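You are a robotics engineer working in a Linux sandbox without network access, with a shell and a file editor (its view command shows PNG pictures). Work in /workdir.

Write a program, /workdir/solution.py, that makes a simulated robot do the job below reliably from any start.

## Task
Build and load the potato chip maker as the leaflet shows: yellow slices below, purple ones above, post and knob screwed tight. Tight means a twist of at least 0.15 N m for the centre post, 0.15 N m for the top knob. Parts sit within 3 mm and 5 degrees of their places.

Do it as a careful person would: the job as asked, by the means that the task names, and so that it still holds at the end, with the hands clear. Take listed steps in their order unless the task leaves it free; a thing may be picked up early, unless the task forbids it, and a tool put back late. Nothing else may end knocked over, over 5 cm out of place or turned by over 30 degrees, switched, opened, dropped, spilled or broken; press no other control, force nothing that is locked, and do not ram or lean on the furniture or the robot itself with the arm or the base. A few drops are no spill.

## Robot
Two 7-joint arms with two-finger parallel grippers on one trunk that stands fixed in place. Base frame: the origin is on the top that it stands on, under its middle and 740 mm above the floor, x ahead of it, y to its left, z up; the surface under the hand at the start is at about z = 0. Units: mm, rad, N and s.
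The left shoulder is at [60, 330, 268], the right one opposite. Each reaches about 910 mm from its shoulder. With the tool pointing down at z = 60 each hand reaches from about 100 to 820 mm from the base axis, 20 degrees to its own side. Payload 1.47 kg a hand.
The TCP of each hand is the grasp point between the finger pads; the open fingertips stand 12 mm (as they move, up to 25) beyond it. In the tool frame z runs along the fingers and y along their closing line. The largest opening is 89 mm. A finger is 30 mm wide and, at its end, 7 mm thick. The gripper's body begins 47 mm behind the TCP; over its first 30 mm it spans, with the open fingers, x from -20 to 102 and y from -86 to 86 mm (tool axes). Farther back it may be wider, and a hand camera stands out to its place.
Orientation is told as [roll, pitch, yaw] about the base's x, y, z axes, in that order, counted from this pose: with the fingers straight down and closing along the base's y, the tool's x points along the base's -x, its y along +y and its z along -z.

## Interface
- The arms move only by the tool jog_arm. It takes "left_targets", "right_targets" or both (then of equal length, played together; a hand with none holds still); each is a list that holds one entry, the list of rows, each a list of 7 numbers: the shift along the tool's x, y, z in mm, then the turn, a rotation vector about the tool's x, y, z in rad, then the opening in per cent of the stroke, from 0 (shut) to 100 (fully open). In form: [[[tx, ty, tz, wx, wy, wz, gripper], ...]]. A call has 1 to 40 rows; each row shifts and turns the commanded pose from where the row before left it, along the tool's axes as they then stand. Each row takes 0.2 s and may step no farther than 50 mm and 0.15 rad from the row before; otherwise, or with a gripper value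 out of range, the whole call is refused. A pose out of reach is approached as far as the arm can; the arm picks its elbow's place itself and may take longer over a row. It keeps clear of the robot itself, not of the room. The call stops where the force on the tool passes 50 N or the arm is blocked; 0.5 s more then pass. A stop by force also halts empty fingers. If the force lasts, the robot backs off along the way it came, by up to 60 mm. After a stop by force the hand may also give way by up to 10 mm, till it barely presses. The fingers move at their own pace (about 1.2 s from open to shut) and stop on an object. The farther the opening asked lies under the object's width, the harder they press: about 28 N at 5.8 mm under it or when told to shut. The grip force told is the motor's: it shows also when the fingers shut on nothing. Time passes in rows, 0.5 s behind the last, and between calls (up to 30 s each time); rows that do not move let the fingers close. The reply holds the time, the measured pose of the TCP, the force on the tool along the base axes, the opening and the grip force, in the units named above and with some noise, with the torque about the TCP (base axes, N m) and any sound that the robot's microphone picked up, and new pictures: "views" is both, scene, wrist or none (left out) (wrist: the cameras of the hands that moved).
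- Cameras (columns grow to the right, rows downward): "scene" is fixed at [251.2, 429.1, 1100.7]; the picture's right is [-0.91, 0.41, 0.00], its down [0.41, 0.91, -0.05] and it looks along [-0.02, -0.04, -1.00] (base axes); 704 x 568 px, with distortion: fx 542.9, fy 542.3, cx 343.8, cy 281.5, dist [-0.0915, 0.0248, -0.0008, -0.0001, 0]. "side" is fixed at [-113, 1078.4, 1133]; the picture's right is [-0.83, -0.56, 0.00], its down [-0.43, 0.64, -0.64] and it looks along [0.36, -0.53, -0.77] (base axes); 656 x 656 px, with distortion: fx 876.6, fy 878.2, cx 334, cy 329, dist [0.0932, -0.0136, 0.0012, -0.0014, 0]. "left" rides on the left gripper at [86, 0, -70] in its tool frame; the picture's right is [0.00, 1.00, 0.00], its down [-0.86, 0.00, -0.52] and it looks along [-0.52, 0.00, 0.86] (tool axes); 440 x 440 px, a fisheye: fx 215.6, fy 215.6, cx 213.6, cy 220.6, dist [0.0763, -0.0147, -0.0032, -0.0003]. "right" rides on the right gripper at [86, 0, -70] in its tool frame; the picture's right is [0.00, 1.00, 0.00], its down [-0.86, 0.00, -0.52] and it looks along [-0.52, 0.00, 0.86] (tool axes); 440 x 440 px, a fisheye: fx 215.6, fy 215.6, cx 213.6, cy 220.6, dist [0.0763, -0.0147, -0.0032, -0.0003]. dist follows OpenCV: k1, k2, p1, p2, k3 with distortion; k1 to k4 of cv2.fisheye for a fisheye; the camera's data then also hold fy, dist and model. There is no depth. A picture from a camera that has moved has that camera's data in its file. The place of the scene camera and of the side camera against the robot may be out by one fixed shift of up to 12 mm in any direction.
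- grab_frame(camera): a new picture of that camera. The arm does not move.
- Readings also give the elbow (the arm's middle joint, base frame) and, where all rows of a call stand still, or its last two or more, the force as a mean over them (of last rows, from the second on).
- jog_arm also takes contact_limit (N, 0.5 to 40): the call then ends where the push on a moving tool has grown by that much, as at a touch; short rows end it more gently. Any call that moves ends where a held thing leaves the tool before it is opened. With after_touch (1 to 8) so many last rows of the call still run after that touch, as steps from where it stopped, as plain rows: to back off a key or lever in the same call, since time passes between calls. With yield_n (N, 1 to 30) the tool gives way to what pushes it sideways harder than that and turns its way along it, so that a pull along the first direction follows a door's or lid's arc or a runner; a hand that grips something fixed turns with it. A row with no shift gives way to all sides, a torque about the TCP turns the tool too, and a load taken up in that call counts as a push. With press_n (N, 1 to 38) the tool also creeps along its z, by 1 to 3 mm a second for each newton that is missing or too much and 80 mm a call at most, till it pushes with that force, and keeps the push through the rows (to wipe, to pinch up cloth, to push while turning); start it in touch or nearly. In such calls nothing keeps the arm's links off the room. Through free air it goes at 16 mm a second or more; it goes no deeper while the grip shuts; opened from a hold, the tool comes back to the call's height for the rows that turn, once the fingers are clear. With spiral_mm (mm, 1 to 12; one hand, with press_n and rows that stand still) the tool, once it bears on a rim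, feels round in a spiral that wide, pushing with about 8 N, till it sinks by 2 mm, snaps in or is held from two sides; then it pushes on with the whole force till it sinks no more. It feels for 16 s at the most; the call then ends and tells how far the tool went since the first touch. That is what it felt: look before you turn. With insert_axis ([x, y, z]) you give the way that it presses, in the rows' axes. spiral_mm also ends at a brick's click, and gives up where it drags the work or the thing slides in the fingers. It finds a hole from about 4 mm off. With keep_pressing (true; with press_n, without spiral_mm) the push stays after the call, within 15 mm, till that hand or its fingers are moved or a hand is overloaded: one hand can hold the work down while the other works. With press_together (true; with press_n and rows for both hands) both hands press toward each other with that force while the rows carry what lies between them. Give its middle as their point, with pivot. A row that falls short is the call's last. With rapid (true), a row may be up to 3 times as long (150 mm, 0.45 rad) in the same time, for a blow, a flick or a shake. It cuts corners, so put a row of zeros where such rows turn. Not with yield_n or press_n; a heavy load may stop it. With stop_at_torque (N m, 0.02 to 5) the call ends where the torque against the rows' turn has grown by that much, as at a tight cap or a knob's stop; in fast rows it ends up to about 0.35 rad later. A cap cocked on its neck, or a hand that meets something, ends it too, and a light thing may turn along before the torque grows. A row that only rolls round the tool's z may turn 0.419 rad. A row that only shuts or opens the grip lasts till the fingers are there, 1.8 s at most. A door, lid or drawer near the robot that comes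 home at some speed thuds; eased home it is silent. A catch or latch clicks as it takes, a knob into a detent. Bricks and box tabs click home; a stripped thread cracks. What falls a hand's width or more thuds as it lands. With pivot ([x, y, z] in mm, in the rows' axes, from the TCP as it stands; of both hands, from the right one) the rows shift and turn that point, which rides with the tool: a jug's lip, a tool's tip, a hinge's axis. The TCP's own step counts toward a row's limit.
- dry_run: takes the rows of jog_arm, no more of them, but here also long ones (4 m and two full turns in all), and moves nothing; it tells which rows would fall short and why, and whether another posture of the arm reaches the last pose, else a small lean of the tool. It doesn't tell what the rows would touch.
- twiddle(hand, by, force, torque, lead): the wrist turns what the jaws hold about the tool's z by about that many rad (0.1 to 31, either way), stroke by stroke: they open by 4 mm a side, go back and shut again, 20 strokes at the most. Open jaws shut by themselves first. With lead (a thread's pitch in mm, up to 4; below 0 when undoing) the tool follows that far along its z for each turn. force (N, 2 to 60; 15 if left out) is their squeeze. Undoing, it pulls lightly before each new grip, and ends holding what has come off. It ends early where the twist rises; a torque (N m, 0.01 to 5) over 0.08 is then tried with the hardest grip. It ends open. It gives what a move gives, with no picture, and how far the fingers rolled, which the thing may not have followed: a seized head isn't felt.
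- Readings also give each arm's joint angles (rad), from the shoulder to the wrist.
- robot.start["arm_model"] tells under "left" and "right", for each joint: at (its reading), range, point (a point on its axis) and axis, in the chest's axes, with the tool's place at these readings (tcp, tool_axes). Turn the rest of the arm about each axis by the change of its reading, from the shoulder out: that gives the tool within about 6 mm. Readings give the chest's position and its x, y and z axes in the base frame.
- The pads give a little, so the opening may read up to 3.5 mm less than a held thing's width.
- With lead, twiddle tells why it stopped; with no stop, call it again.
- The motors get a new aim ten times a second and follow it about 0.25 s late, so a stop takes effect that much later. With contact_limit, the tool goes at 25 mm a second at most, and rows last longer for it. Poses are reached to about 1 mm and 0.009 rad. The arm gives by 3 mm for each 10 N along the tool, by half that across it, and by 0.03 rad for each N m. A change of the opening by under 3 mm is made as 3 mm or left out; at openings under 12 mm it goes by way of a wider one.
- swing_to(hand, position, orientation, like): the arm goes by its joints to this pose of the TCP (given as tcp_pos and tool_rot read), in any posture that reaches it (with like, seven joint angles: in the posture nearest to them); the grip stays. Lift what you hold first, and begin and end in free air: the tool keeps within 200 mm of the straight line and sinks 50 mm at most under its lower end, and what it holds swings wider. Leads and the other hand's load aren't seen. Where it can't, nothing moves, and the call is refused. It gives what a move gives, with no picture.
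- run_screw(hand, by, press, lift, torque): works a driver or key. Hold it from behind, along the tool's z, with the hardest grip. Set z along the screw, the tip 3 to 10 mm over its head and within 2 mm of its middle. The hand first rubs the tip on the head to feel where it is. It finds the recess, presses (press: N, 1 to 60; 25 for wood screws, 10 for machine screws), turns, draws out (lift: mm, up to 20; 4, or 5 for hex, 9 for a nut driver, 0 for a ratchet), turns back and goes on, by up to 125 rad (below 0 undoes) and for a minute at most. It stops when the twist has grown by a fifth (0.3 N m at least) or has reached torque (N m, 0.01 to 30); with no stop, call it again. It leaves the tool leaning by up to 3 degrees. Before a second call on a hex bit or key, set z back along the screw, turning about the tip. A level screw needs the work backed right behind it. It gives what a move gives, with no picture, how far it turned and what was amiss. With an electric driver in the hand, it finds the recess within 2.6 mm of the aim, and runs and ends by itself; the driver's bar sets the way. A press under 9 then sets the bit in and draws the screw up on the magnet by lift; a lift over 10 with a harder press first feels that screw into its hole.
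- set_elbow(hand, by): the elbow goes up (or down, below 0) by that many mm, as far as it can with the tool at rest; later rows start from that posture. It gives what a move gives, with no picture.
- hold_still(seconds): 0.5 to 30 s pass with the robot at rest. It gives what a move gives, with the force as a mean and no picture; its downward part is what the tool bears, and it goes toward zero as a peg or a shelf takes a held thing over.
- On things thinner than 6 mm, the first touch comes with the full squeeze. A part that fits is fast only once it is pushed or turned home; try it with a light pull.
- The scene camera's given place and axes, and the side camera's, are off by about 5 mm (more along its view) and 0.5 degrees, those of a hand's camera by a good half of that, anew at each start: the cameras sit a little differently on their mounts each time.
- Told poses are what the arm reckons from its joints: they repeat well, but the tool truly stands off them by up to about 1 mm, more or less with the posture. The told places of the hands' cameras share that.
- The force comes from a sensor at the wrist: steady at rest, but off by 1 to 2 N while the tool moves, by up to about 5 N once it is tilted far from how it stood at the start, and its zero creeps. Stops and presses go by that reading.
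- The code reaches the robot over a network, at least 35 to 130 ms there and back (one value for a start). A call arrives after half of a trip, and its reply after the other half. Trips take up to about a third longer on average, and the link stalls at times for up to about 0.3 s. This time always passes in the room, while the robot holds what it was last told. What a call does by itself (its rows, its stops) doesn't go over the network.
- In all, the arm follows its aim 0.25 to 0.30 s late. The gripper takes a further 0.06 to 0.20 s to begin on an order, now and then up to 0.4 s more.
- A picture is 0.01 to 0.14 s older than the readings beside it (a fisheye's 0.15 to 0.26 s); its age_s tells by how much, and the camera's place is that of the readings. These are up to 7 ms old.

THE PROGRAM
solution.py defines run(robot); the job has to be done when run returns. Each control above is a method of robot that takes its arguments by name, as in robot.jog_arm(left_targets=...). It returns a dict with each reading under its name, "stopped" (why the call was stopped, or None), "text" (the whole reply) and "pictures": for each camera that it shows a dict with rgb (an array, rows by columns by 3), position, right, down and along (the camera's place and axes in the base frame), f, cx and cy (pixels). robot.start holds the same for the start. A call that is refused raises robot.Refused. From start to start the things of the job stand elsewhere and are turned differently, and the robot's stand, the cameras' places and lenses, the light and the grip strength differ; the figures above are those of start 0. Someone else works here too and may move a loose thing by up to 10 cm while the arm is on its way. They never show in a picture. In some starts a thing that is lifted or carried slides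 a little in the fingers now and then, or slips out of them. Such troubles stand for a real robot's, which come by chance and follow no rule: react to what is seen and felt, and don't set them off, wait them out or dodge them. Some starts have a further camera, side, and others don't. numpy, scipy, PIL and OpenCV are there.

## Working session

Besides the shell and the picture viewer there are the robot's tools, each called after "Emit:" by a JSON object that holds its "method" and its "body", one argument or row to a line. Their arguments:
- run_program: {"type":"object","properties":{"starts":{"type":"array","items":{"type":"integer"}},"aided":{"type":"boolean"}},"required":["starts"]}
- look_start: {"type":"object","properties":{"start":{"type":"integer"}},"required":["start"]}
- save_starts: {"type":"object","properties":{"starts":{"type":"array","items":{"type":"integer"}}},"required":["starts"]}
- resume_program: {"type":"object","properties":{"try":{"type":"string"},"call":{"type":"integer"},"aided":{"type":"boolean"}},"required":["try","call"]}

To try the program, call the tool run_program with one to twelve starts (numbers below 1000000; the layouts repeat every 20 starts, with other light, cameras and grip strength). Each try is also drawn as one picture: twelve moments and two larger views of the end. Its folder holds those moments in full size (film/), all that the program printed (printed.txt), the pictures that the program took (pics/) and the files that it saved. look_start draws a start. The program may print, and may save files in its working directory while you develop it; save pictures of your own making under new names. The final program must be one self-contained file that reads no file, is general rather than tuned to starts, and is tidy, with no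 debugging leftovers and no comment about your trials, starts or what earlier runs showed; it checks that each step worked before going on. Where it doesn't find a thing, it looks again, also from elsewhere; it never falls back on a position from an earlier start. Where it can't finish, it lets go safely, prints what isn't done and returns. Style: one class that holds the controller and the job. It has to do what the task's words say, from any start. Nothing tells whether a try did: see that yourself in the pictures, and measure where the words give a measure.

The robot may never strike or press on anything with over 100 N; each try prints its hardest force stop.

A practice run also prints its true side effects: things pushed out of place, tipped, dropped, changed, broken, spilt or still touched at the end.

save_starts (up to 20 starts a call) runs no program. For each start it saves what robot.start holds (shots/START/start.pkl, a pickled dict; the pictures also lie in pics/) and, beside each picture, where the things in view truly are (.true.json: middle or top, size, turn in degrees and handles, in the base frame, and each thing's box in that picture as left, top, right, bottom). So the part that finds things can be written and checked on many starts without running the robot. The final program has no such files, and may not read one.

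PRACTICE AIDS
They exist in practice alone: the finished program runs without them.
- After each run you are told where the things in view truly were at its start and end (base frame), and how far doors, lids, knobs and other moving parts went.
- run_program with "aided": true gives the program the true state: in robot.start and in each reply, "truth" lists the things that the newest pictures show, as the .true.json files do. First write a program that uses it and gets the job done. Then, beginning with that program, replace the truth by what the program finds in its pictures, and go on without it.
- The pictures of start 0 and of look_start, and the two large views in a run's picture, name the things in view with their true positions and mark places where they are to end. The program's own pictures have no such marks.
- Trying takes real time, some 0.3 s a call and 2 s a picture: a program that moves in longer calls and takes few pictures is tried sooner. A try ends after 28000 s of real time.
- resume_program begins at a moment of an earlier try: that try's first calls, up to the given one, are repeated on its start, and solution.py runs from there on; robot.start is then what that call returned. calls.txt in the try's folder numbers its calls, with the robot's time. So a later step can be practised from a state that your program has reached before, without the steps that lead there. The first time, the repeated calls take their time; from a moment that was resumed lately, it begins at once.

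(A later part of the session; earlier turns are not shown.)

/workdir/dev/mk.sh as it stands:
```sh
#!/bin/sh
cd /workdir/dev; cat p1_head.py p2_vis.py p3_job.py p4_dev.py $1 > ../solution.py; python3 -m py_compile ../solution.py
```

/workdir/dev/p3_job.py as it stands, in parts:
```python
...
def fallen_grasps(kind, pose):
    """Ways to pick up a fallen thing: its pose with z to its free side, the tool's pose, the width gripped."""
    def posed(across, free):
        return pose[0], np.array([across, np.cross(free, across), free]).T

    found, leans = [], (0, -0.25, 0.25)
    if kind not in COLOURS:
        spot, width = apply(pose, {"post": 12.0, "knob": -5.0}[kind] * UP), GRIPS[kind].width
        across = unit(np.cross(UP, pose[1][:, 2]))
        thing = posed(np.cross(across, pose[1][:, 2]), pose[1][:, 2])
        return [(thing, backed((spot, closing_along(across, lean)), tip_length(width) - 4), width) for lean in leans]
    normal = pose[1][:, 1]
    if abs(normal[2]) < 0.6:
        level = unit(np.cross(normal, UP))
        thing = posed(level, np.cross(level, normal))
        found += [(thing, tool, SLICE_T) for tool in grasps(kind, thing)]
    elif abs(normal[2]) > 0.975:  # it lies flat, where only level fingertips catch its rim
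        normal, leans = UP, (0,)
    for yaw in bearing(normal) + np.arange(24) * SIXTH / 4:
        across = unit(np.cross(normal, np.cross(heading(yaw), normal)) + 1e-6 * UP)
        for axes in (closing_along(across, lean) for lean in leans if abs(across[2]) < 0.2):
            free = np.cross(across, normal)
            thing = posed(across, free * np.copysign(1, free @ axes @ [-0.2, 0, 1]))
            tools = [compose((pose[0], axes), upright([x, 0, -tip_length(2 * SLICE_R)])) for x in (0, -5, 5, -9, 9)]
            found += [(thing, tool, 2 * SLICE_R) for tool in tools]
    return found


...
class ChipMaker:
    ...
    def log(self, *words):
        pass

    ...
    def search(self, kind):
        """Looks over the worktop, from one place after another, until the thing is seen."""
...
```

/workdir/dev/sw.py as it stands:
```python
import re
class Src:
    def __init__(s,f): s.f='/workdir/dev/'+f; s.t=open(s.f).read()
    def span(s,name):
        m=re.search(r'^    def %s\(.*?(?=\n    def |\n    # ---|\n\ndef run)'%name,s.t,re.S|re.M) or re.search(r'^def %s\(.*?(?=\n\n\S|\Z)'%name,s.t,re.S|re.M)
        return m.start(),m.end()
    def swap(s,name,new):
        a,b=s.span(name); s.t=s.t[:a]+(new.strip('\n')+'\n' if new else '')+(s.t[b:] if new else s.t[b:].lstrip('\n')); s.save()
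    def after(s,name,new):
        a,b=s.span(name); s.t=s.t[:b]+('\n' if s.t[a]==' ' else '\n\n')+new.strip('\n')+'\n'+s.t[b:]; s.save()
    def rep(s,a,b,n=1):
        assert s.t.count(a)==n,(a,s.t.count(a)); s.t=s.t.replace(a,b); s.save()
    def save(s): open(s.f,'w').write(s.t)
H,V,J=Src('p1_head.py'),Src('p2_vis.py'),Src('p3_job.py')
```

Emit:
{"method": "run_program", "body": {
  "starts": [106,117,308,302,305,212,215,219],
  "aided": true
}}

```text
start 106: the program ran to its end; ended at 1157 s after 721 calls; force stops 0; side effects: none; picture: runs/044_start106/film.png
truly, at the start (base frame, mm): drip dish middle [289.0, -122.0, 21.0], turned 165.0 degrees; slotted ring middle [158.0, -586.0, 13.0], turned -104.0 degrees; yellow potato slice middle [190.0, 77.0, 28.0], turned -92.0 degrees; yellow potato slice middle [234.0, 75.0, 28.0], turned -92.0 degrees; yellow potato slice middle [278.0, 74.0, 28.0], turned -92.0 degrees; yellow potato slice middle [322.0, 73.0, 28.0], turned -92.0 degrees; yellow potato slice middle [366.0, 72.0, 28.0], turned -92.0 degrees; yellow potato slice middle [410.0, 70.0, 28.0], turned -92.0 degrees; slotted ring middle [325.0, -535.0, 13.0], turned -104.0 degrees; purple potato slice middle [192.0, 157.0, 28.0], turned -92.0 degrees; purple potato slice middle [236.0, 155.0, 28.0], turned -92.0 degrees; purple potato slice middle [280.0, 154.0, 28.0], turned -92.0 degrees; purple potato slice middle [324.0, 153.0, 28.0], turned -92.0 degrees; purple potato slice middle [368.0, 152.0, 28.0], turned -92.0 degrees; purple potato slice middle [412.0, 150.0, 28.0], turned -92.0 degrees; centre post middle [308.0, -665.0, 49.0], turned 76.0 degrees
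truly, at the end (base frame, mm): drip dish middle [288.0, -122.0, 21.0], turned 165.0 degrees; slotted ring middle [288.0, -121.0, 19.0], turned 28.0 degrees; yellow potato slice middle [285.0, -170.0, 35.0], turned -92.0 degrees; yellow potato slice middle [328.0, -148.0, 35.0], turned -32.0 degrees; yellow potato slice middle [241.0, -145.0, 35.0], turned 28.0 degrees; yellow potato slice middle [331.0, -99.0, 35.0], turned 28.0 degrees; yellow potato slice middle [246.0, -95.0, 35.0], turned -32.0 degrees; yellow potato slice middle [290.0, -72.0, 35.0], turned 88.0 degrees; slotted ring middle [288.0, -123.0, 95.0], turned -35.0 degrees; purple potato slice middle [328.0, -151.0, 111.0], turned -35.0 degrees; purple potato slice middle [332.0, -102.0, 111.0], turned 25.0 degrees; purple potato slice middle [293.0, -71.0, 111.0], turned -95.0 degrees; purple potato slice middle [246.0, -93.0, 111.0], turned -35.0 degrees; purple potato slice middle [283.0, -173.0, 111.0], turned 85.0 degrees; purple potato slice middle [243.0, -143.0, 111.0], turned 25.0 degrees; centre post middle [288.0, -122.0, 72.0], turned 156.0 degrees
Setback: the yellow slice slipped out of the fingers.
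Setback: the yellow slice slipped out of the fingers.
Setback: the purple slice slipped out of the fingers.
Setback: the purple slice slipped out of the fingers.

start 117: the program ran to its end; ended at 1261 s after 796 calls; force stops 0; side effects: none; picture: runs/044_start117/film.png
truly, at the start (base frame, mm): drip dish middle [362.0, -145.0, 21.0], turned -93.0 degrees; slotted ring middle [225.0, -593.0, 13.0], turned -83.0 degrees; yellow potato slice middle [232.0, 170.0, 28.0], turned -99.0 degrees; yellow potato slice middle [276.0, 163.0, 28.0], turned -99.0 degrees; yellow potato slice middle [319.0, 156.0, 28.0], turned -99.0 degrees; yellow potato slice middle [363.0, 149.0, 28.0], turned -99.0 degrees; yellow potato slice middle [406.0, 142.0, 28.0], turned -99.0 degrees; yellow potato slice middle [450.0, 135.0, 28.0], turned -99.0 degrees; slotted ring middle [363.0, -486.0, 13.0], turned -83.0 degrees; purple potato slice middle [245.0, 249.0, 28.0], turned -99.0 degrees; purple potato slice middle [289.0, 242.0, 28.0], turned -99.0 degrees; purple potato slice middle [332.0, 235.0, 28.0], turned -99.0 degrees; purple potato slice middle [375.0, 228.0, 28.0], turned -99.0 degrees; purple potato slice middle [419.0, 221.0, 28.0], turned -99.0 degrees; purple potato slice middle [462.0, 214.0, 28.0], turned -99.0 degrees; centre post middle [393.0, -613.0, 49.0], turned 97.0 degrees
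truly, at the end (base frame, mm): drip dish middle [361.0, -147.0, 21.0], turned -92.0 degrees; slotted ring middle [362.0, -147.0, 19.0], turned -25.0 degrees; yellow potato slice middle [406.0, -167.0, 35.0], turned -26.0 degrees; yellow potato slice middle [367.0, -195.0, 35.0], turned -85.0 degrees; yellow potato slice middle [403.0, -120.0, 35.0], turned 34.0 degrees; yellow potato slice middle [316.0, -125.0, 35.0], turned -26.0 degrees; yellow potato slice middle [323.0, -174.0, 35.0], turned 34.0 degrees; yellow potato slice middle [358.0, -97.0, 35.0], turned -85.0 degrees; slotted ring middle [362.0, -148.0, 95.0], turned -25.0 degrees; purple potato slice middle [366.0, -198.0, 111.0], turned -85.0 degrees; purple potato slice middle [406.0, -168.0, 111.0], turned -26.0 degrees; purple potato slice middle [402.0, -120.0, 111.0], turned 34.0 degrees; purple potato slice middle [318.0, -126.0, 111.0], turned -25.0 degrees; purple potato slice middle [359.0, -97.0, 111.0], turned -85.0 degrees; purple potato slice middle [320.0, -176.0, 111.0], turned 35.0 degrees; top knob middle [361.0, -147.0, 118.0], turned -179.0 degrees
Setback: the yellow slice slipped out of the fingers.
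Setback: the yellow slice slipped out of the fingers.
Setback: the purple slice slipped out of the fingers.
Setback: the fingers missed the slice's rim.
Setback: the purple slice slipped out of the fingers.

start 308: the program ran to its end; ended at 1713 s after 1100 calls; force stops 0; side effects: none; picture: runs/044_start308/film.png
truly, at the start (base frame, mm): drip dish middle [330.0, 0.0, 21.0], turned 86.0 degrees; slotted ring middle [234.0, -375.0, 13.0], turned -87.0 degrees; yellow potato slice middle [245.0, 340.0, 28.0], turned -82.0 degrees; yellow potato slice middle [288.0, 346.0, 28.0], turned -82.0 degrees; yellow potato slice middle [332.0, 352.0, 28.0], turned -82.0 degrees; yellow potato slice middle [376.0, 358.0, 28.0], turned -82.0 degrees; yellow potato slice middle [419.0, 364.0, 28.0], turned -82.0 degrees; yellow potato slice middle [463.0, 370.0, 28.0], turned -82.0 degrees; slotted ring middle [380.0, -278.0, 13.0], turned -87.0 degrees; purple potato slice middle [234.0, 419.0, 28.0], turned -82.0 degrees; purple potato slice middle [278.0, 425.0, 28.0], turned -82.0 degrees; purple potato slice middle [321.0, 431.0, 28.0], turned -82.0 degrees; purple potato slice middle [365.0, 437.0, 28.0], turned -82.0 degrees; purple potato slice middle [408.0, 443.0, 28.0], turned -82.0 degrees; purple potato slice middle [452.0, 449.0, 28.0], turned -82.0 degrees; centre post middle [401.0, -407.0, 49.0], turned 93.0 degrees
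truly, at the end (base frame, mm): drip dish middle [330.0, 0.0, 21.0], turned 86.0 degrees; slotted ring middle [330.0, 0.0, 19.0], turned -20.0 degrees; yellow potato slice middle [339.0, -50.0, 35.0], turned -80.0 degrees; yellow potato slice middle [375.0, -17.0, 35.0], turned -20.0 degrees; yellow potato slice middle [293.0, -31.0, 35.0], turned -140.0 degrees; yellow potato slice middle [367.0, 31.0, 35.0], turned 40.0 degrees; yellow potato slice middle [282.0, 16.0, 35.0], turned -21.0 degrees; yellow potato slice middle [403.0, 288.0, 1.0], turned 60.0 degrees; slotted ring middle [380.0, -278.0, 13.0], turned -87.0 degrees; purple potato slice middle [234.0, 419.0, 28.0], turned -82.0 degrees; purple potato slice middle [278.0, 425.0, 28.0], turned -82.0 degrees; purple potato slice middle [321.0, 431.0, 28.0], turned -82.0 degrees; purple potato slice middle [365.0, 437.0, 28.0], turned -82.0 degrees; purple potato slice middle [408.0, 443.0, 28.0], turned -82.0 degrees; purple potato slice middle [452.0, 449.0, 28.0], turned -82.0 degrees; centre post middle [401.0, -407.0, 49.0], turned 93.0 degrees
Setback: the yellow slice slipped out of the fingers.
Setback: the fingers met something on their way round the yellow slice.
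Setback: the fingers met something on their way round the yellow slice.
Setback: the fingers met something on their way round the yellow slice.
Setback: the fingers met something on their way round the yellow slice.
Setback: the fingers met something on their way round the yellow slice.
Setback: the fingers missed the slice's rim.
Setback: the fingers missed the slice's rim.
Setback: the fingers met something on their way round the yellow slice.
Setback: the fingers met something on their way round the yellow slice.
Setback: the fingers met something on their way round the yellow slice.
Setback: the fingers met something on their way round the yellow slice.
Setback: the fingers missed the slice's rim.
Setback: the fingers met something on their way round the yellow slice.
Setback: the fingers missed the slice's rim.
Setback: the fingers missed the slice's rim.
Setback: the fingers met something on their way round the yellow slice.
Setback: the fingers met something on their way round the yellow slice.
Setback: the fingers met something on their way round the yellow slice.
Setback: the fingers missed the slice's rim.
Setback: the fingers met something on their way round the yellow slice.
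Setback: the fingers missed the slice's rim.
Not done: loading the yellow slices, screwing the centre post tight, checking the yellow slices, putting the upper ring on, screwing the top knob tight, loading the purple slices.

start 302: the program ran to its end; ended at 1184 s after 753 calls; force stops 0; side effects: none; picture: runs/044_start302/film.png
truly, at the start (base frame, mm): drip dish middle [326.0, -33.0, 21.0], turned -166.0 degrees; slotted ring middle [243.0, -446.0, 13.0], turned -79.0 degrees; yellow potato slice middle [217.0, 248.0, 28.0], turned -85.0 degrees; yellow potato slice middle [261.0, 252.0, 28.0], turned -85.0 degrees; yellow potato slice middle [305.0, 256.0, 28.0], turned -85.0 degrees; yellow potato slice middle [349.0, 259.0, 28.0], turned -85.0 degrees; yellow potato slice middle [393.0, 263.0, 28.0], turned -85.0 degrees; yellow potato slice middle [437.0, 267.0, 28.0], turned -85.0 degrees; slotted ring middle [373.0, -329.0, 13.0], turned -79.0 degrees; purple potato slice middle [211.0, 328.0, 28.0], turned -85.0 degrees; purple potato slice middle [254.0, 332.0, 28.0], turned -85.0 degrees; purple potato slice middle [298.0, 335.0, 28.0], turned -85.0 degrees; purple potato slice middle [342.0, 339.0, 28.0], turned -85.0 degrees; purple potato slice middle [386.0, 343.0, 28.0], turned -85.0 degrees; purple potato slice middle [430.0, 346.0, 28.0], turned -85.0 degrees; centre post middle [412.0, -453.0, 49.0], turned 101.0 degrees
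truly, at the end (base frame, mm): drip dish middle [325.0, -32.0, 21.0], turned -165.0 degrees; slotted ring middle [326.0, -32.0, 19.0], turned 38.0 degrees; yellow potato slice middle [373.0, -50.0, 35.0], turned -23.0 degrees; yellow potato slice middle [333.0, -79.0, 35.0], turned -82.0 degrees; yellow potato slice middle [366.0, -1.0, 35.0], turned 37.0 degrees; yellow potato slice middle [286.0, -62.0, 35.0], turned 37.0 degrees; yellow potato slice middle [320.0, 17.0, 35.0], turned -83.0 degrees; yellow potato slice middle [280.0, -12.0, 35.0], turned -22.0 degrees; slotted ring middle [326.0, -32.0, 95.0], turned -20.0 degrees; purple potato slice middle [375.0, -49.0, 111.0], turned 160.0 degrees; purple potato slice middle [364.0, 1.0, 111.0], turned 40.0 degrees; purple potato slice middle [278.0, -14.0, 111.0], turned -20.0 degrees; purple potato slice middle [318.0, 18.0, 111.0], turned -80.0 degrees; purple potato slice middle [288.0, -63.0, 111.0], turned 40.0 degrees; purple potato slice middle [336.0, -82.0, 111.0], turned 100.0 degrees; centre post middle [325.0, -32.0, 72.0], turned -176.0 degrees
Setback: the yellow slice slipped out of the fingers.
Setback: the yellow slice slipped out of the fingers.
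Setback: the yellow slice slipped out of the fingers.
Setback: the fingers missed the knob.
Setback: the purple slice slipped out of the fingers.
Setback: the purple slice slipped out of the fingers.
Setback: the purple slice slipped out of the fingers.

start 305: the program ran to its end; ended at 1114 s after 738 calls; force stops 0; side effects: none; picture: runs/044_start305/film.png
truly, at the start (base frame, mm): drip dish middle [281.0, 147.0, 21.0], turned 54.0 degrees; slotted ring middle [234.0, -209.0, 13.0], turned -93.0 degrees; yellow potato slice middle [173.0, 512.0, 28.0], turned -98.0 degrees; yellow potato slice middle [217.0, 506.0, 28.0], turned -98.0 degrees; yellow potato slice middle [260.0, 500.0, 28.0], turned -98.0 degrees; yellow potato slice middle [304.0, 494.0, 28.0], turned -98.0 degrees; yellow potato slice middle [348.0, 488.0, 28.0], turned -98.0 degrees; yellow potato slice middle [391.0, 482.0, 28.0], turned -98.0 degrees; slotted ring middle [390.0, -128.0, 13.0], turned -93.0 degrees; purple potato slice middle [184.0, 591.0, 28.0], turned -98.0 degrees; purple potato slice middle [228.0, 585.0, 28.0], turned -98.0 degrees; purple potato slice middle [271.0, 579.0, 28.0], turned -98.0 degrees; purple potato slice middle [315.0, 573.0, 28.0], turned -98.0 degrees; purple potato slice middle [358.0, 567.0, 28.0], turned -98.0 degrees; purple potato slice middle [402.0, 561.0, 28.0], turned -98.0 degrees; centre post middle [397.0, -259.0, 49.0], turned 87.0 degrees
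truly, at the end (base frame, mm): drip dish middle [281.0, 146.0, 21.0], turned 54.0 degrees; slotted ring middle [282.0, 145.0, 95.0], turned -68.0 degrees; yellow potato slice middle [299.0, 100.0, 35.0], turned 111.0 degrees; yellow potato slice middle [331.0, 137.0, 35.0], turned 171.0 degrees; yellow potato slice middle [314.0, 184.0, 35.0], turned -129.0 degrees; yellow potato slice middle [234.0, 153.0, 35.0], turned 171.0 degrees; yellow potato slice middle [249.0, 105.0, 35.0], turned 51.0 degrees; yellow potato slice middle [264.0, 192.0, 35.0], turned 111.0 degrees; slotted ring middle [282.0, 145.0, 19.0], turned -69.0 degrees; purple potato slice middle [300.0, 97.0, 111.0], turned 112.0 degrees; purple potato slice middle [332.0, 138.0, 111.0], turned 172.0 degrees; purple potato slice middle [314.0, 185.0, 111.0], turned -128.0 degrees; purple potato slice middle [234.0, 152.0, 111.0], turned 172.0 degrees; purple potato slice middle [263.0, 190.0, 111.0], turned 112.0 degrees; purple potato slice middle [250.0, 105.0, 111.0], turned -128.0 degrees; centre post middle [281.0, 146.0, 72.0], turned 139.0 degrees
Setback: the yellow slice slipped out of the fingers.
Setback: the yellow slice slipped out of the fingers.
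Setback: the yellow slice slipped out of the fingers.
Setback: the purple slice slipped out of the fingers.
Setback: the purple slice slipped out of the fingers.

start 212: the program ran to its end; ended at 1088 s after 680 calls; force stops 0; side effects: none; picture: runs/044_start212/film.png
truly, at the start (base frame, mm): drip dish middle [328.0, 284.0, 21.0], turned 170.0 degrees; slotted ring middle [267.0, -201.0, 13.0], turned -97.0 degrees; yellow potato slice middle [232.0, 568.0, 28.0], turned -96.0 degrees; yellow potato slice middle [276.0, 563.0, 28.0], turned -96.0 degrees; yellow potato slice middle [320.0, 559.0, 28.0], turned -96.0 degrees; yellow potato slice middle [364.0, 554.0, 28.0], turned -96.0 degrees; yellow potato slice middle [408.0, 550.0, 28.0], turned -96.0 degrees; yellow potato slice middle [451.0, 546.0, 28.0], turned -96.0 degrees; slotted ring middle [426.0, -129.0, 13.0], turned -97.0 degrees; purple potato slice middle [240.0, 647.0, 28.0], turned -96.0 degrees; purple potato slice middle [284.0, 643.0, 28.0], turned -96.0 degrees; purple potato slice middle [328.0, 638.0, 28.0], turned -96.0 degrees; purple potato slice middle [372.0, 634.0, 28.0], turned -96.0 degrees; purple potato slice middle [416.0, 630.0, 28.0], turned -96.0 degrees; purple potato slice middle [459.0, 625.0, 28.0], turned -96.0 degrees; centre post middle [426.0, -260.0, 49.0], turned 83.0 degrees
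truly, at the end (base frame, mm): drip dish middle [328.0, 285.0, 21.0], turned 170.0 degrees; slotted ring middle [329.0, 285.0, 95.0], turned -37.0 degrees; yellow potato slice middle [367.0, 252.0, 35.0], turned 140.0 degrees; yellow potato slice middle [375.0, 302.0, 35.0], turned -159.0 degrees; yellow potato slice middle [320.0, 235.0, 35.0], turned 81.0 degrees; yellow potato slice middle [336.0, 335.0, 35.0], turned -99.0 degrees; yellow potato slice middle [281.0, 267.0, 35.0], turned -159.0 degrees; yellow potato slice middle [289.0, 316.0, 35.0], turned 142.0 degrees; slotted ring middle [327.0, 284.0, 19.0], turned -39.0 degrees; purple potato slice middle [369.0, 255.0, 111.0], turned 143.0 degrees; purple potato slice middle [376.0, 306.0, 111.0], turned -158.0 degrees; purple potato slice middle [335.0, 336.0, 111.0], turned -98.0 degrees; purple potato slice middle [283.0, 266.0, 111.0], turned -157.0 degrees; purple potato slice middle [322.0, 237.0, 111.0], turned -98.0 degrees; purple potato slice middle [290.0, 316.0, 111.0], turned 143.0 degrees; centre post middle [328.0, 285.0, 72.0], turned 135.0 degrees
Setback: the yellow slice slipped out of the fingers.
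Setback: the yellow slice slipped out of the fingers.
Setback: the purple slice slipped out of the fingers.
Setback: the purple slice slipped out of the fingers.

start 215: the program ran to its end; ended at 997 s after 638 calls; force stops 0; side effects: none; picture: runs/044_start215/film.png
truly, at the start (base frame, mm): drip dish middle [348.0, 321.0, 21.0], turned -76.0 degrees; slotted ring middle [248.0, -60.0, 13.0], turned -92.0 degrees; yellow potato slice middle [234.0, 613.0, 28.0], turned -97.0 degrees; yellow potato slice middle [278.0, 608.0, 28.0], turned -97.0 degrees; yellow potato slice middle [322.0, 602.0, 28.0], turned -97.0 degrees; yellow potato slice middle [365.0, 597.0, 28.0], turned -97.0 degrees; yellow potato slice middle [409.0, 592.0, 28.0], turned -97.0 degrees; yellow potato slice middle [453.0, 587.0, 28.0], turned -97.0 degrees; slotted ring middle [402.0, 25.0, 13.0], turned -92.0 degrees; purple potato slice middle [244.0, 692.0, 28.0], turned -97.0 degrees; purple potato slice middle [287.0, 687.0, 28.0], turned -97.0 degrees; purple potato slice middle [331.0, 682.0, 28.0], turned -97.0 degrees; purple potato slice middle [375.0, 677.0, 28.0], turned -97.0 degrees; purple potato slice middle [419.0, 671.0, 28.0], turned -97.0 degrees; purple potato slice middle [462.0, 666.0, 28.0], turned -97.0 degrees; centre post middle [412.0, -105.0, 49.0], turned 88.0 degrees
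truly, at the end (base frame, mm): drip dish middle [347.0, 322.0, 21.0], turned -77.0 degrees; slotted ring middle [348.0, 322.0, 19.0], turned -32.0 degrees; yellow potato slice middle [391.0, 295.0, 35.0], turned 149.0 degrees; yellow potato slice middle [393.0, 345.0, 35.0], turned -152.0 degrees; yellow potato slice middle [347.0, 271.0, 35.0], turned 88.0 degrees; yellow potato slice middle [350.0, 373.0, 35.0], turned -91.0 degrees; yellow potato slice middle [304.0, 298.0, 35.0], turned -152.0 degrees; yellow potato slice middle [305.0, 348.0, 35.0], turned -32.0 degrees; slotted ring middle [347.0, 322.0, 95.0], turned -32.0 degrees; purple potato slice middle [392.0, 346.0, 111.0], turned -152.0 degrees; purple potato slice middle [391.0, 295.0, 111.0], turned 149.0 degrees; purple potato slice middle [349.0, 373.0, 111.0], turned -91.0 degrees; purple potato slice middle [305.0, 348.0, 111.0], turned 148.0 degrees; purple potato slice middle [302.0, 299.0, 111.0], turned -152.0 degrees; purple potato slice middle [345.0, 270.0, 111.0], turned 88.0 degrees; centre post middle [347.0, 322.0, 72.0], turned 139.0 degrees
Setback: the yellow slice slipped out of the fingers.
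Setback: the yellow slice slipped out of the fingers.
Setback: the purple slice slipped out of the fingers.
Setback: the purple slice slipped out of the fingers.

start 219: the program ran to its end; ended at 1147 s after 737 calls; force stops 0; side effects: none; picture: runs/044_start219/film.png
truly, at the start (base frame, mm): drip dish middle [324.0, 249.0, 21.0], turned 168.0 degrees; slotted ring middle [233.0, -207.0, 13.0], turned -94.0 degrees; yellow potato slice middle [231.0, 548.0, 28.0], turned -84.0 degrees; yellow potato slice middle [275.0, 553.0, 28.0], turned -84.0 degrees; yellow potato slice middle [319.0, 557.0, 28.0], turned -84.0 degrees; yellow potato slice middle [363.0, 562.0, 28.0], turned -84.0 degrees; yellow potato slice middle [406.0, 566.0, 28.0], turned -84.0 degrees; yellow potato slice middle [450.0, 571.0, 28.0], turned -84.0 degrees; slotted ring middle [390.0, -129.0, 13.0], turned -94.0 degrees; purple potato slice middle [223.0, 628.0, 28.0], turned -84.0 degrees; purple potato slice middle [267.0, 632.0, 28.0], turned -84.0 degrees; purple potato slice middle [311.0, 637.0, 28.0], turned -84.0 degrees; purple potato slice middle [355.0, 641.0, 28.0], turned -84.0 degrees; purple potato slice middle [398.0, 646.0, 28.0], turned -84.0 degrees; purple potato slice middle [442.0, 650.0, 28.0], turned -84.0 degrees; centre post middle [395.0, -260.0, 49.0], turned 86.0 degrees
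truly, at the end (base frame, mm): drip dish middle [323.0, 249.0, 21.0], turned 168.0 degrees; slotted ring middle [323.0, 248.0, 95.0], turned -44.0 degrees; yellow potato slice middle [357.0, 212.0, 35.0], turned 134.0 degrees; yellow potato slice middle [372.0, 260.0, 35.0], turned -166.0 degrees; yellow potato slice middle [309.0, 200.0, 35.0], turned 74.0 degrees; yellow potato slice middle [336.0, 297.0, 35.0], turned -106.0 degrees; yellow potato slice middle [275.0, 236.0, 35.0], turned -166.0 degrees; yellow potato slice middle [289.0, 283.0, 35.0], turned 134.0 degrees; slotted ring middle [323.0, 248.0, 19.0], turned -46.0 degrees; purple potato slice middle [360.0, 213.0, 111.0], turned 136.0 degrees; purple potato slice middle [372.0, 263.0, 111.0], turned -164.0 degrees; purple potato slice middle [336.0, 298.0, 111.0], turned -103.0 degrees; purple potato slice middle [276.0, 235.0, 111.0], turned -164.0 degrees; purple potato slice middle [289.0, 282.0, 111.0], turned 136.0 degrees; purple potato slice middle [311.0, 200.0, 111.0], turned 76.0 degrees; centre post middle [323.0, 249.0, 72.0], turned 108.0 degrees
Setback: the yellow slice slipped out of the fingers.
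Setback: the yellow slice slipped out of the fingers.
Setback: the upper ring has turned on its stud.
Setback: the purple slice slipped out of the fingers.
Setback: the purple slice slipped out of the fingers.
```

```bash
cd /workdir; grep -E "SETBACK|DROP|pinch |pick |sound|stray" runs/044_start308/log.txt | grep -v "\] \[\]" | uniq | cut -c1-135 | head -56; echo; grep -n -B7 -A3 "missed the knob" runs/044_start302/log.txt | cut -c1-170
```

```text
[58 93.4] DROP yellow 0.12 [445.24 330.96 200.  ]
[60 96.6] SETBACK the yellow slice slipped out of the fingers
[72 115.4] stray yellow [400.  310.7   0. ] [(array([399.8, 286.3,   2.7]), 13, 1.0, np.float32(0.89))]
[72 115.4] stray truth [400.0, 287.0, 1.0] 90 60.0 [0.0, 3.0]
[75 121.3] pick left 44.0 4.4 [ 0.01 -0.06 -0.2 ] 0.7 yaw -2.98 slant 0.11
[80 127.9] pick down 8.18 [ 0.   -0.19 -3.18] [0.2, -0.2, -0.1]
[80 127.9] SETBACK the fingers met something on their way round the yellow slice
[94 149.0] stray yellow [399.84 286.27   0.  ] [(array([399.8, 286.3,   1.9]), 14, 1.0, np.float32(0.87))]
[94 149.0] stray truth [400.0, 287.0, 1.0] 90 60.0 [0.0, 3.0]
[97 155.0] pick left 44.0 6.28 [ 0.    0.07 -0.03] 0.65 yaw 2.95 slant 0.11
[104 163.2] pick down 8.15 [ 0.34 -0.51 -3.11] [0.6, -0.2, 0.0]
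[104 163.2] SETBACK the fingers met something on their way round the yellow slice
[154 251.2] stray yellow [300.   159.19   0.  ] [(array([400.1, 286. ,   3.9]), 10, 1.0, np.float32(0.91))]
[160 264.3] stray yellow [400.   285.99   0.  ] [(array([399.9, 286.3,   1.9]), 13, 1.0, np.float32(0.88))]
[160 264.3] stray truth [400.0, 287.0, 1.0] 90 60.0 [0.0, 3.0]
[163 271.8] pick left 44.0 4.41 [0.44 0.41 1.78] 0.66 yaw 1.39 slant 0.32
[167 276.7] pick down 12.68 [-1.7  -1.69 -7.3 ] [1.0, 1.0, -0.2]
[167 276.7] SETBACK the fingers met something on their way round the yellow slice
[181 298.5] stray yellow [399.89 286.28   0.  ] [(array([400. , 286.6,   2.4]), 13, 1.0, np.float32(0.87))]
[181 298.5] stray truth [400.0, 287.0, 1.0] 90 60.0 [0.0, 3.0]
[184 304.0] pick left 44.0 4.4 [-0.38  0.09 -1.79] 0.66 yaw -0.89 slant 0.16
[191 312.3] pick down 8.59 [-0.88  1.12 -3.45] [0.2, 0.6, 0.1]
[191 312.3] SETBACK the fingers met something on their way round the yellow slice
[205 336.5] stray yellow [399.96 286.65   0.  ] [(array([399.7, 286.4,   2.1]), 13, 1.0, np.float32(0.88))]
[205 336.5] stray truth [400.0, 287.0, 1.0] 90 60.0 [0.0, 3.0]
[208 344.5] pick left 44.0 6.36 [-0.03 -0.02 -0.32] 0.64 yaw 1.17 slant 0.29
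[212 349.3] pick down 13.12 [-3.17 -1.43 -7.44] [1.2, 0.6, 0.3]
[212 349.3] SETBACK the fingers met something on their way round the yellow slice
[265 444.3] stray yellow [300.   159.08   0.  ] [(array([399.4, 285.6,   4.7]), 11, 1.0, np.float32(0.9))]
[271 457.7] stray yellow [399.42 285.64   0.  ] [(array([399.7, 286.2,   2.1]), 14, 1.0, np.float32(0.88))]
[271 457.7] stray truth [400.0, 287.0, 1.0] 90 60.0 [0.0, 3.0]
[274 462.9] pick left 44.0 7.15 [ 0.21 -0.24  0.39] 0.73 yaw -2.18 slant 0.12
[279 469.9] pick down 5.48 [ 0.13  0.31 -0.45] [0.3, -0.1, 0.3]
[281 472.0] pinch 43.3 42.8 0.0 [0.4, 0.1, 0.4] 3.59
[286 478.7] pick down 5.28 [ 0.26 -0.4  -0.33] [0.3, 0.1, 0.6]
[288 480.9] pinch 43.1 42.8 0.0 [0.0, 0.1, 0.0] 3.67
[297 491.0] pick down 5.28 [ 0.51 -0.21 -0.31] [0.3, 0.2, 0.6]
[299 493.1] pinch 43.1 42.8 0.0 [0.3, 0.1, 0.1] 3.57
[304 500.2] pick down 5.38 [ 0.29  0.19 -0.36] [0.8, 0.3, 0.8]
[306 502.3] pinch 43.1 42.8 0.0 [0.4, 0.1, 0.1] 3.97
[311 509.2] pick down 5.38 [ 0.38  0.49 -0.32] [0.7, 0.2, 0.5]
[313 511.3] pinch 42.7 42.8 0.0 [0.4, 0.3, 0.2] 3.22
[316 514.8] SETBACK the fingers missed the slice's rim
[330 536.9] stray yellow [399.72 286.18   0.  ] [(array([400.5, 286. ,   2. ]), 13, 1.0, np.float32(0.87))]
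[330 536.9] stray truth [400.0, 286.0, 1.0] 90 60.0 [0.0, 3.0]
[338 554.5] pick right 44.0 6.31 [ 0.74 -0.04  2.45] 0.63 yaw -0.59 slant 0.16
[345 563.7] pick down 4.52 [0.15 0.2  0.52] [-0.8, 0.0, 0.7]
[347 565.8] pinch 43.3 42.8 0.1 [-0.7, 0.3, 0.0] 4.49
[353 574.0] pick down 4.52 [0.46 0.83 0.62] [-0.7, 0.0, 0.6]
[355 576.6] pinch 43.1 42.8 0.3 [-0.6, 0.2, 0.3] 4.77
[364 587.3] pick down 4.82 [0.34 0.71 0.3 ] [-0.8, -0.1, 0.7]
[366 589.3] pinch 43.1 42.8 0.0 [-0.5, 0.2, 0.0] 4.97
[371 596.7] pick down 4.62 [0.07 0.98 0.54] [-0.6, 0.1, 0.6]
[373 598.8] pinch 43.1 42.8 0.1 [-0.6, 0.1, 0.0] 4.67
[378 606.0] pick down 4.72 [0.15 0.23 0.32] [-0.7, 0.0, 0.6]
[380 608.0] pinch 42.7 42.8 0.0 [-0.5, 0.2, 0.1] 4.42

138-[347 547.0] slip on 1.15 [-0.2   0.11 -1.15] [-0.1, -0.2, 0.9]
139-[352 553.0] see ring 1 [326.8 -30.9  86.9] 40.7 1.0 0.77
140-[352 553.0] leans [None, None, None, None, None, None]
141-[352 553.0] STEP screw_on knob
142-[359 561.4] confirm knob [ 203.5 -320.9    3.2] 0.0 1.0 1.0
143-[364 567.0] grab knob right miss [-0.2  0.   0.5] [0.045, -0.412, -0.005, 3.053, 0.017, 0.852, 0.019]
144-[365 568.8] width 0.0 21.9 [-0.2, 0.3, 0.5]
145:[365 568.8] SETBACK the fingers missed the knob
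146-[366 570.2] STEP screw_on knob
147-[369 573.8] search knob [(array([ 180.2, -376.7,    3. ]), 1.0, 0.92)]
148-[376 582.1] confirm knob [ 180.4 -378.1    3.8] 0.0 1.0 0.96
```

```bash
cd /workdir; python3 - <<'EOF'
import re,glob,collections
flat=collections.Counter(); other=set(); dz=[]
for f in glob.glob('runs/0*/log.txt'):
    L=open(f).read().splitlines()
    for a,b in zip(L,L[1:]):
        if 'stray truth' in b and re.search(r'stray (yellow|purple)',a):
            m=re.search(r'\[\(array\(\[([^\]]*)\]\), (\d+)',a); t=re.search(r'truth \[([^\]]*)\] (\d+)',b)
            if not m: continue
            z=float(m[1].split(',')[2]); tz=float(t[1].split(',')[2]); ft=int(m[2]); ft=min(ft,180-ft); tt=abs(90-int(t[2]))
            if tt<2: flat[ft]+=1; dz.append(round(z-tz))
            elif tt<35: other.add((tt,ft,int(tz)))
print(sorted(flat.items())); print(sorted(collections.Counter(dz).items())); print(sorted(other))
EOF
```

```text
[(0, 2), (1, 6), (2, 4), (3, 3), (4, 8), (5, 7), (6, 4), (7, 4), (8, 6), (9, 26), (10, 13), (11, 3), (12, 9), (13, 21), (14, 23), (16, 1), (48, 1), (51, 1), (52, 2), (53, 2), (63, 1), (64, 1), (66, 2), (68, 3), (70, 1), (73, 2), (74, 1), (75, 1), (76, 1), (88, 4)]
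[(-11, 1), (-9, 1), (-8, 2), (-6, 2), (-5, 1), (-4, 5), (-3, 26), (-2, 12), (-1, 29), (0, 29), (1, 33), (2, 11), (3, 2), (4, 1), (22, 3), (23, 1), (24, 1), (44, 1), (45, 1), (50, 1)]
[(8, 89, 22), (14, 39, 12), (20, 40, 12), (21, 26, 22), (22, 85, 40), (22, 88, 40), (23, 27, 23), (23, 28, 23), (23, 85, 40), (24, 29, 23), (25, 86, 40), (28, 32, 12), (29, 32, 12), (30, 32, 12), (30, 35, 12), (32, 31, 13), (32, 37, 13), (32, 38, 13), (32, 81, 13), (33, 38, 13), (33, 39, 13), (33, 39, 14), (34, 38, 13), (34, 39, 13), (34, 40, 14)]
```

```bash
cd /workdir/dev; python3 - <<'EOF'
from sw import *
J.rep("abs(normal[2]) > 0.975:","abs(normal[2]) > 0.94:")
EOF
sh mk.sh _h2.py && echo built
```

```text
built
```

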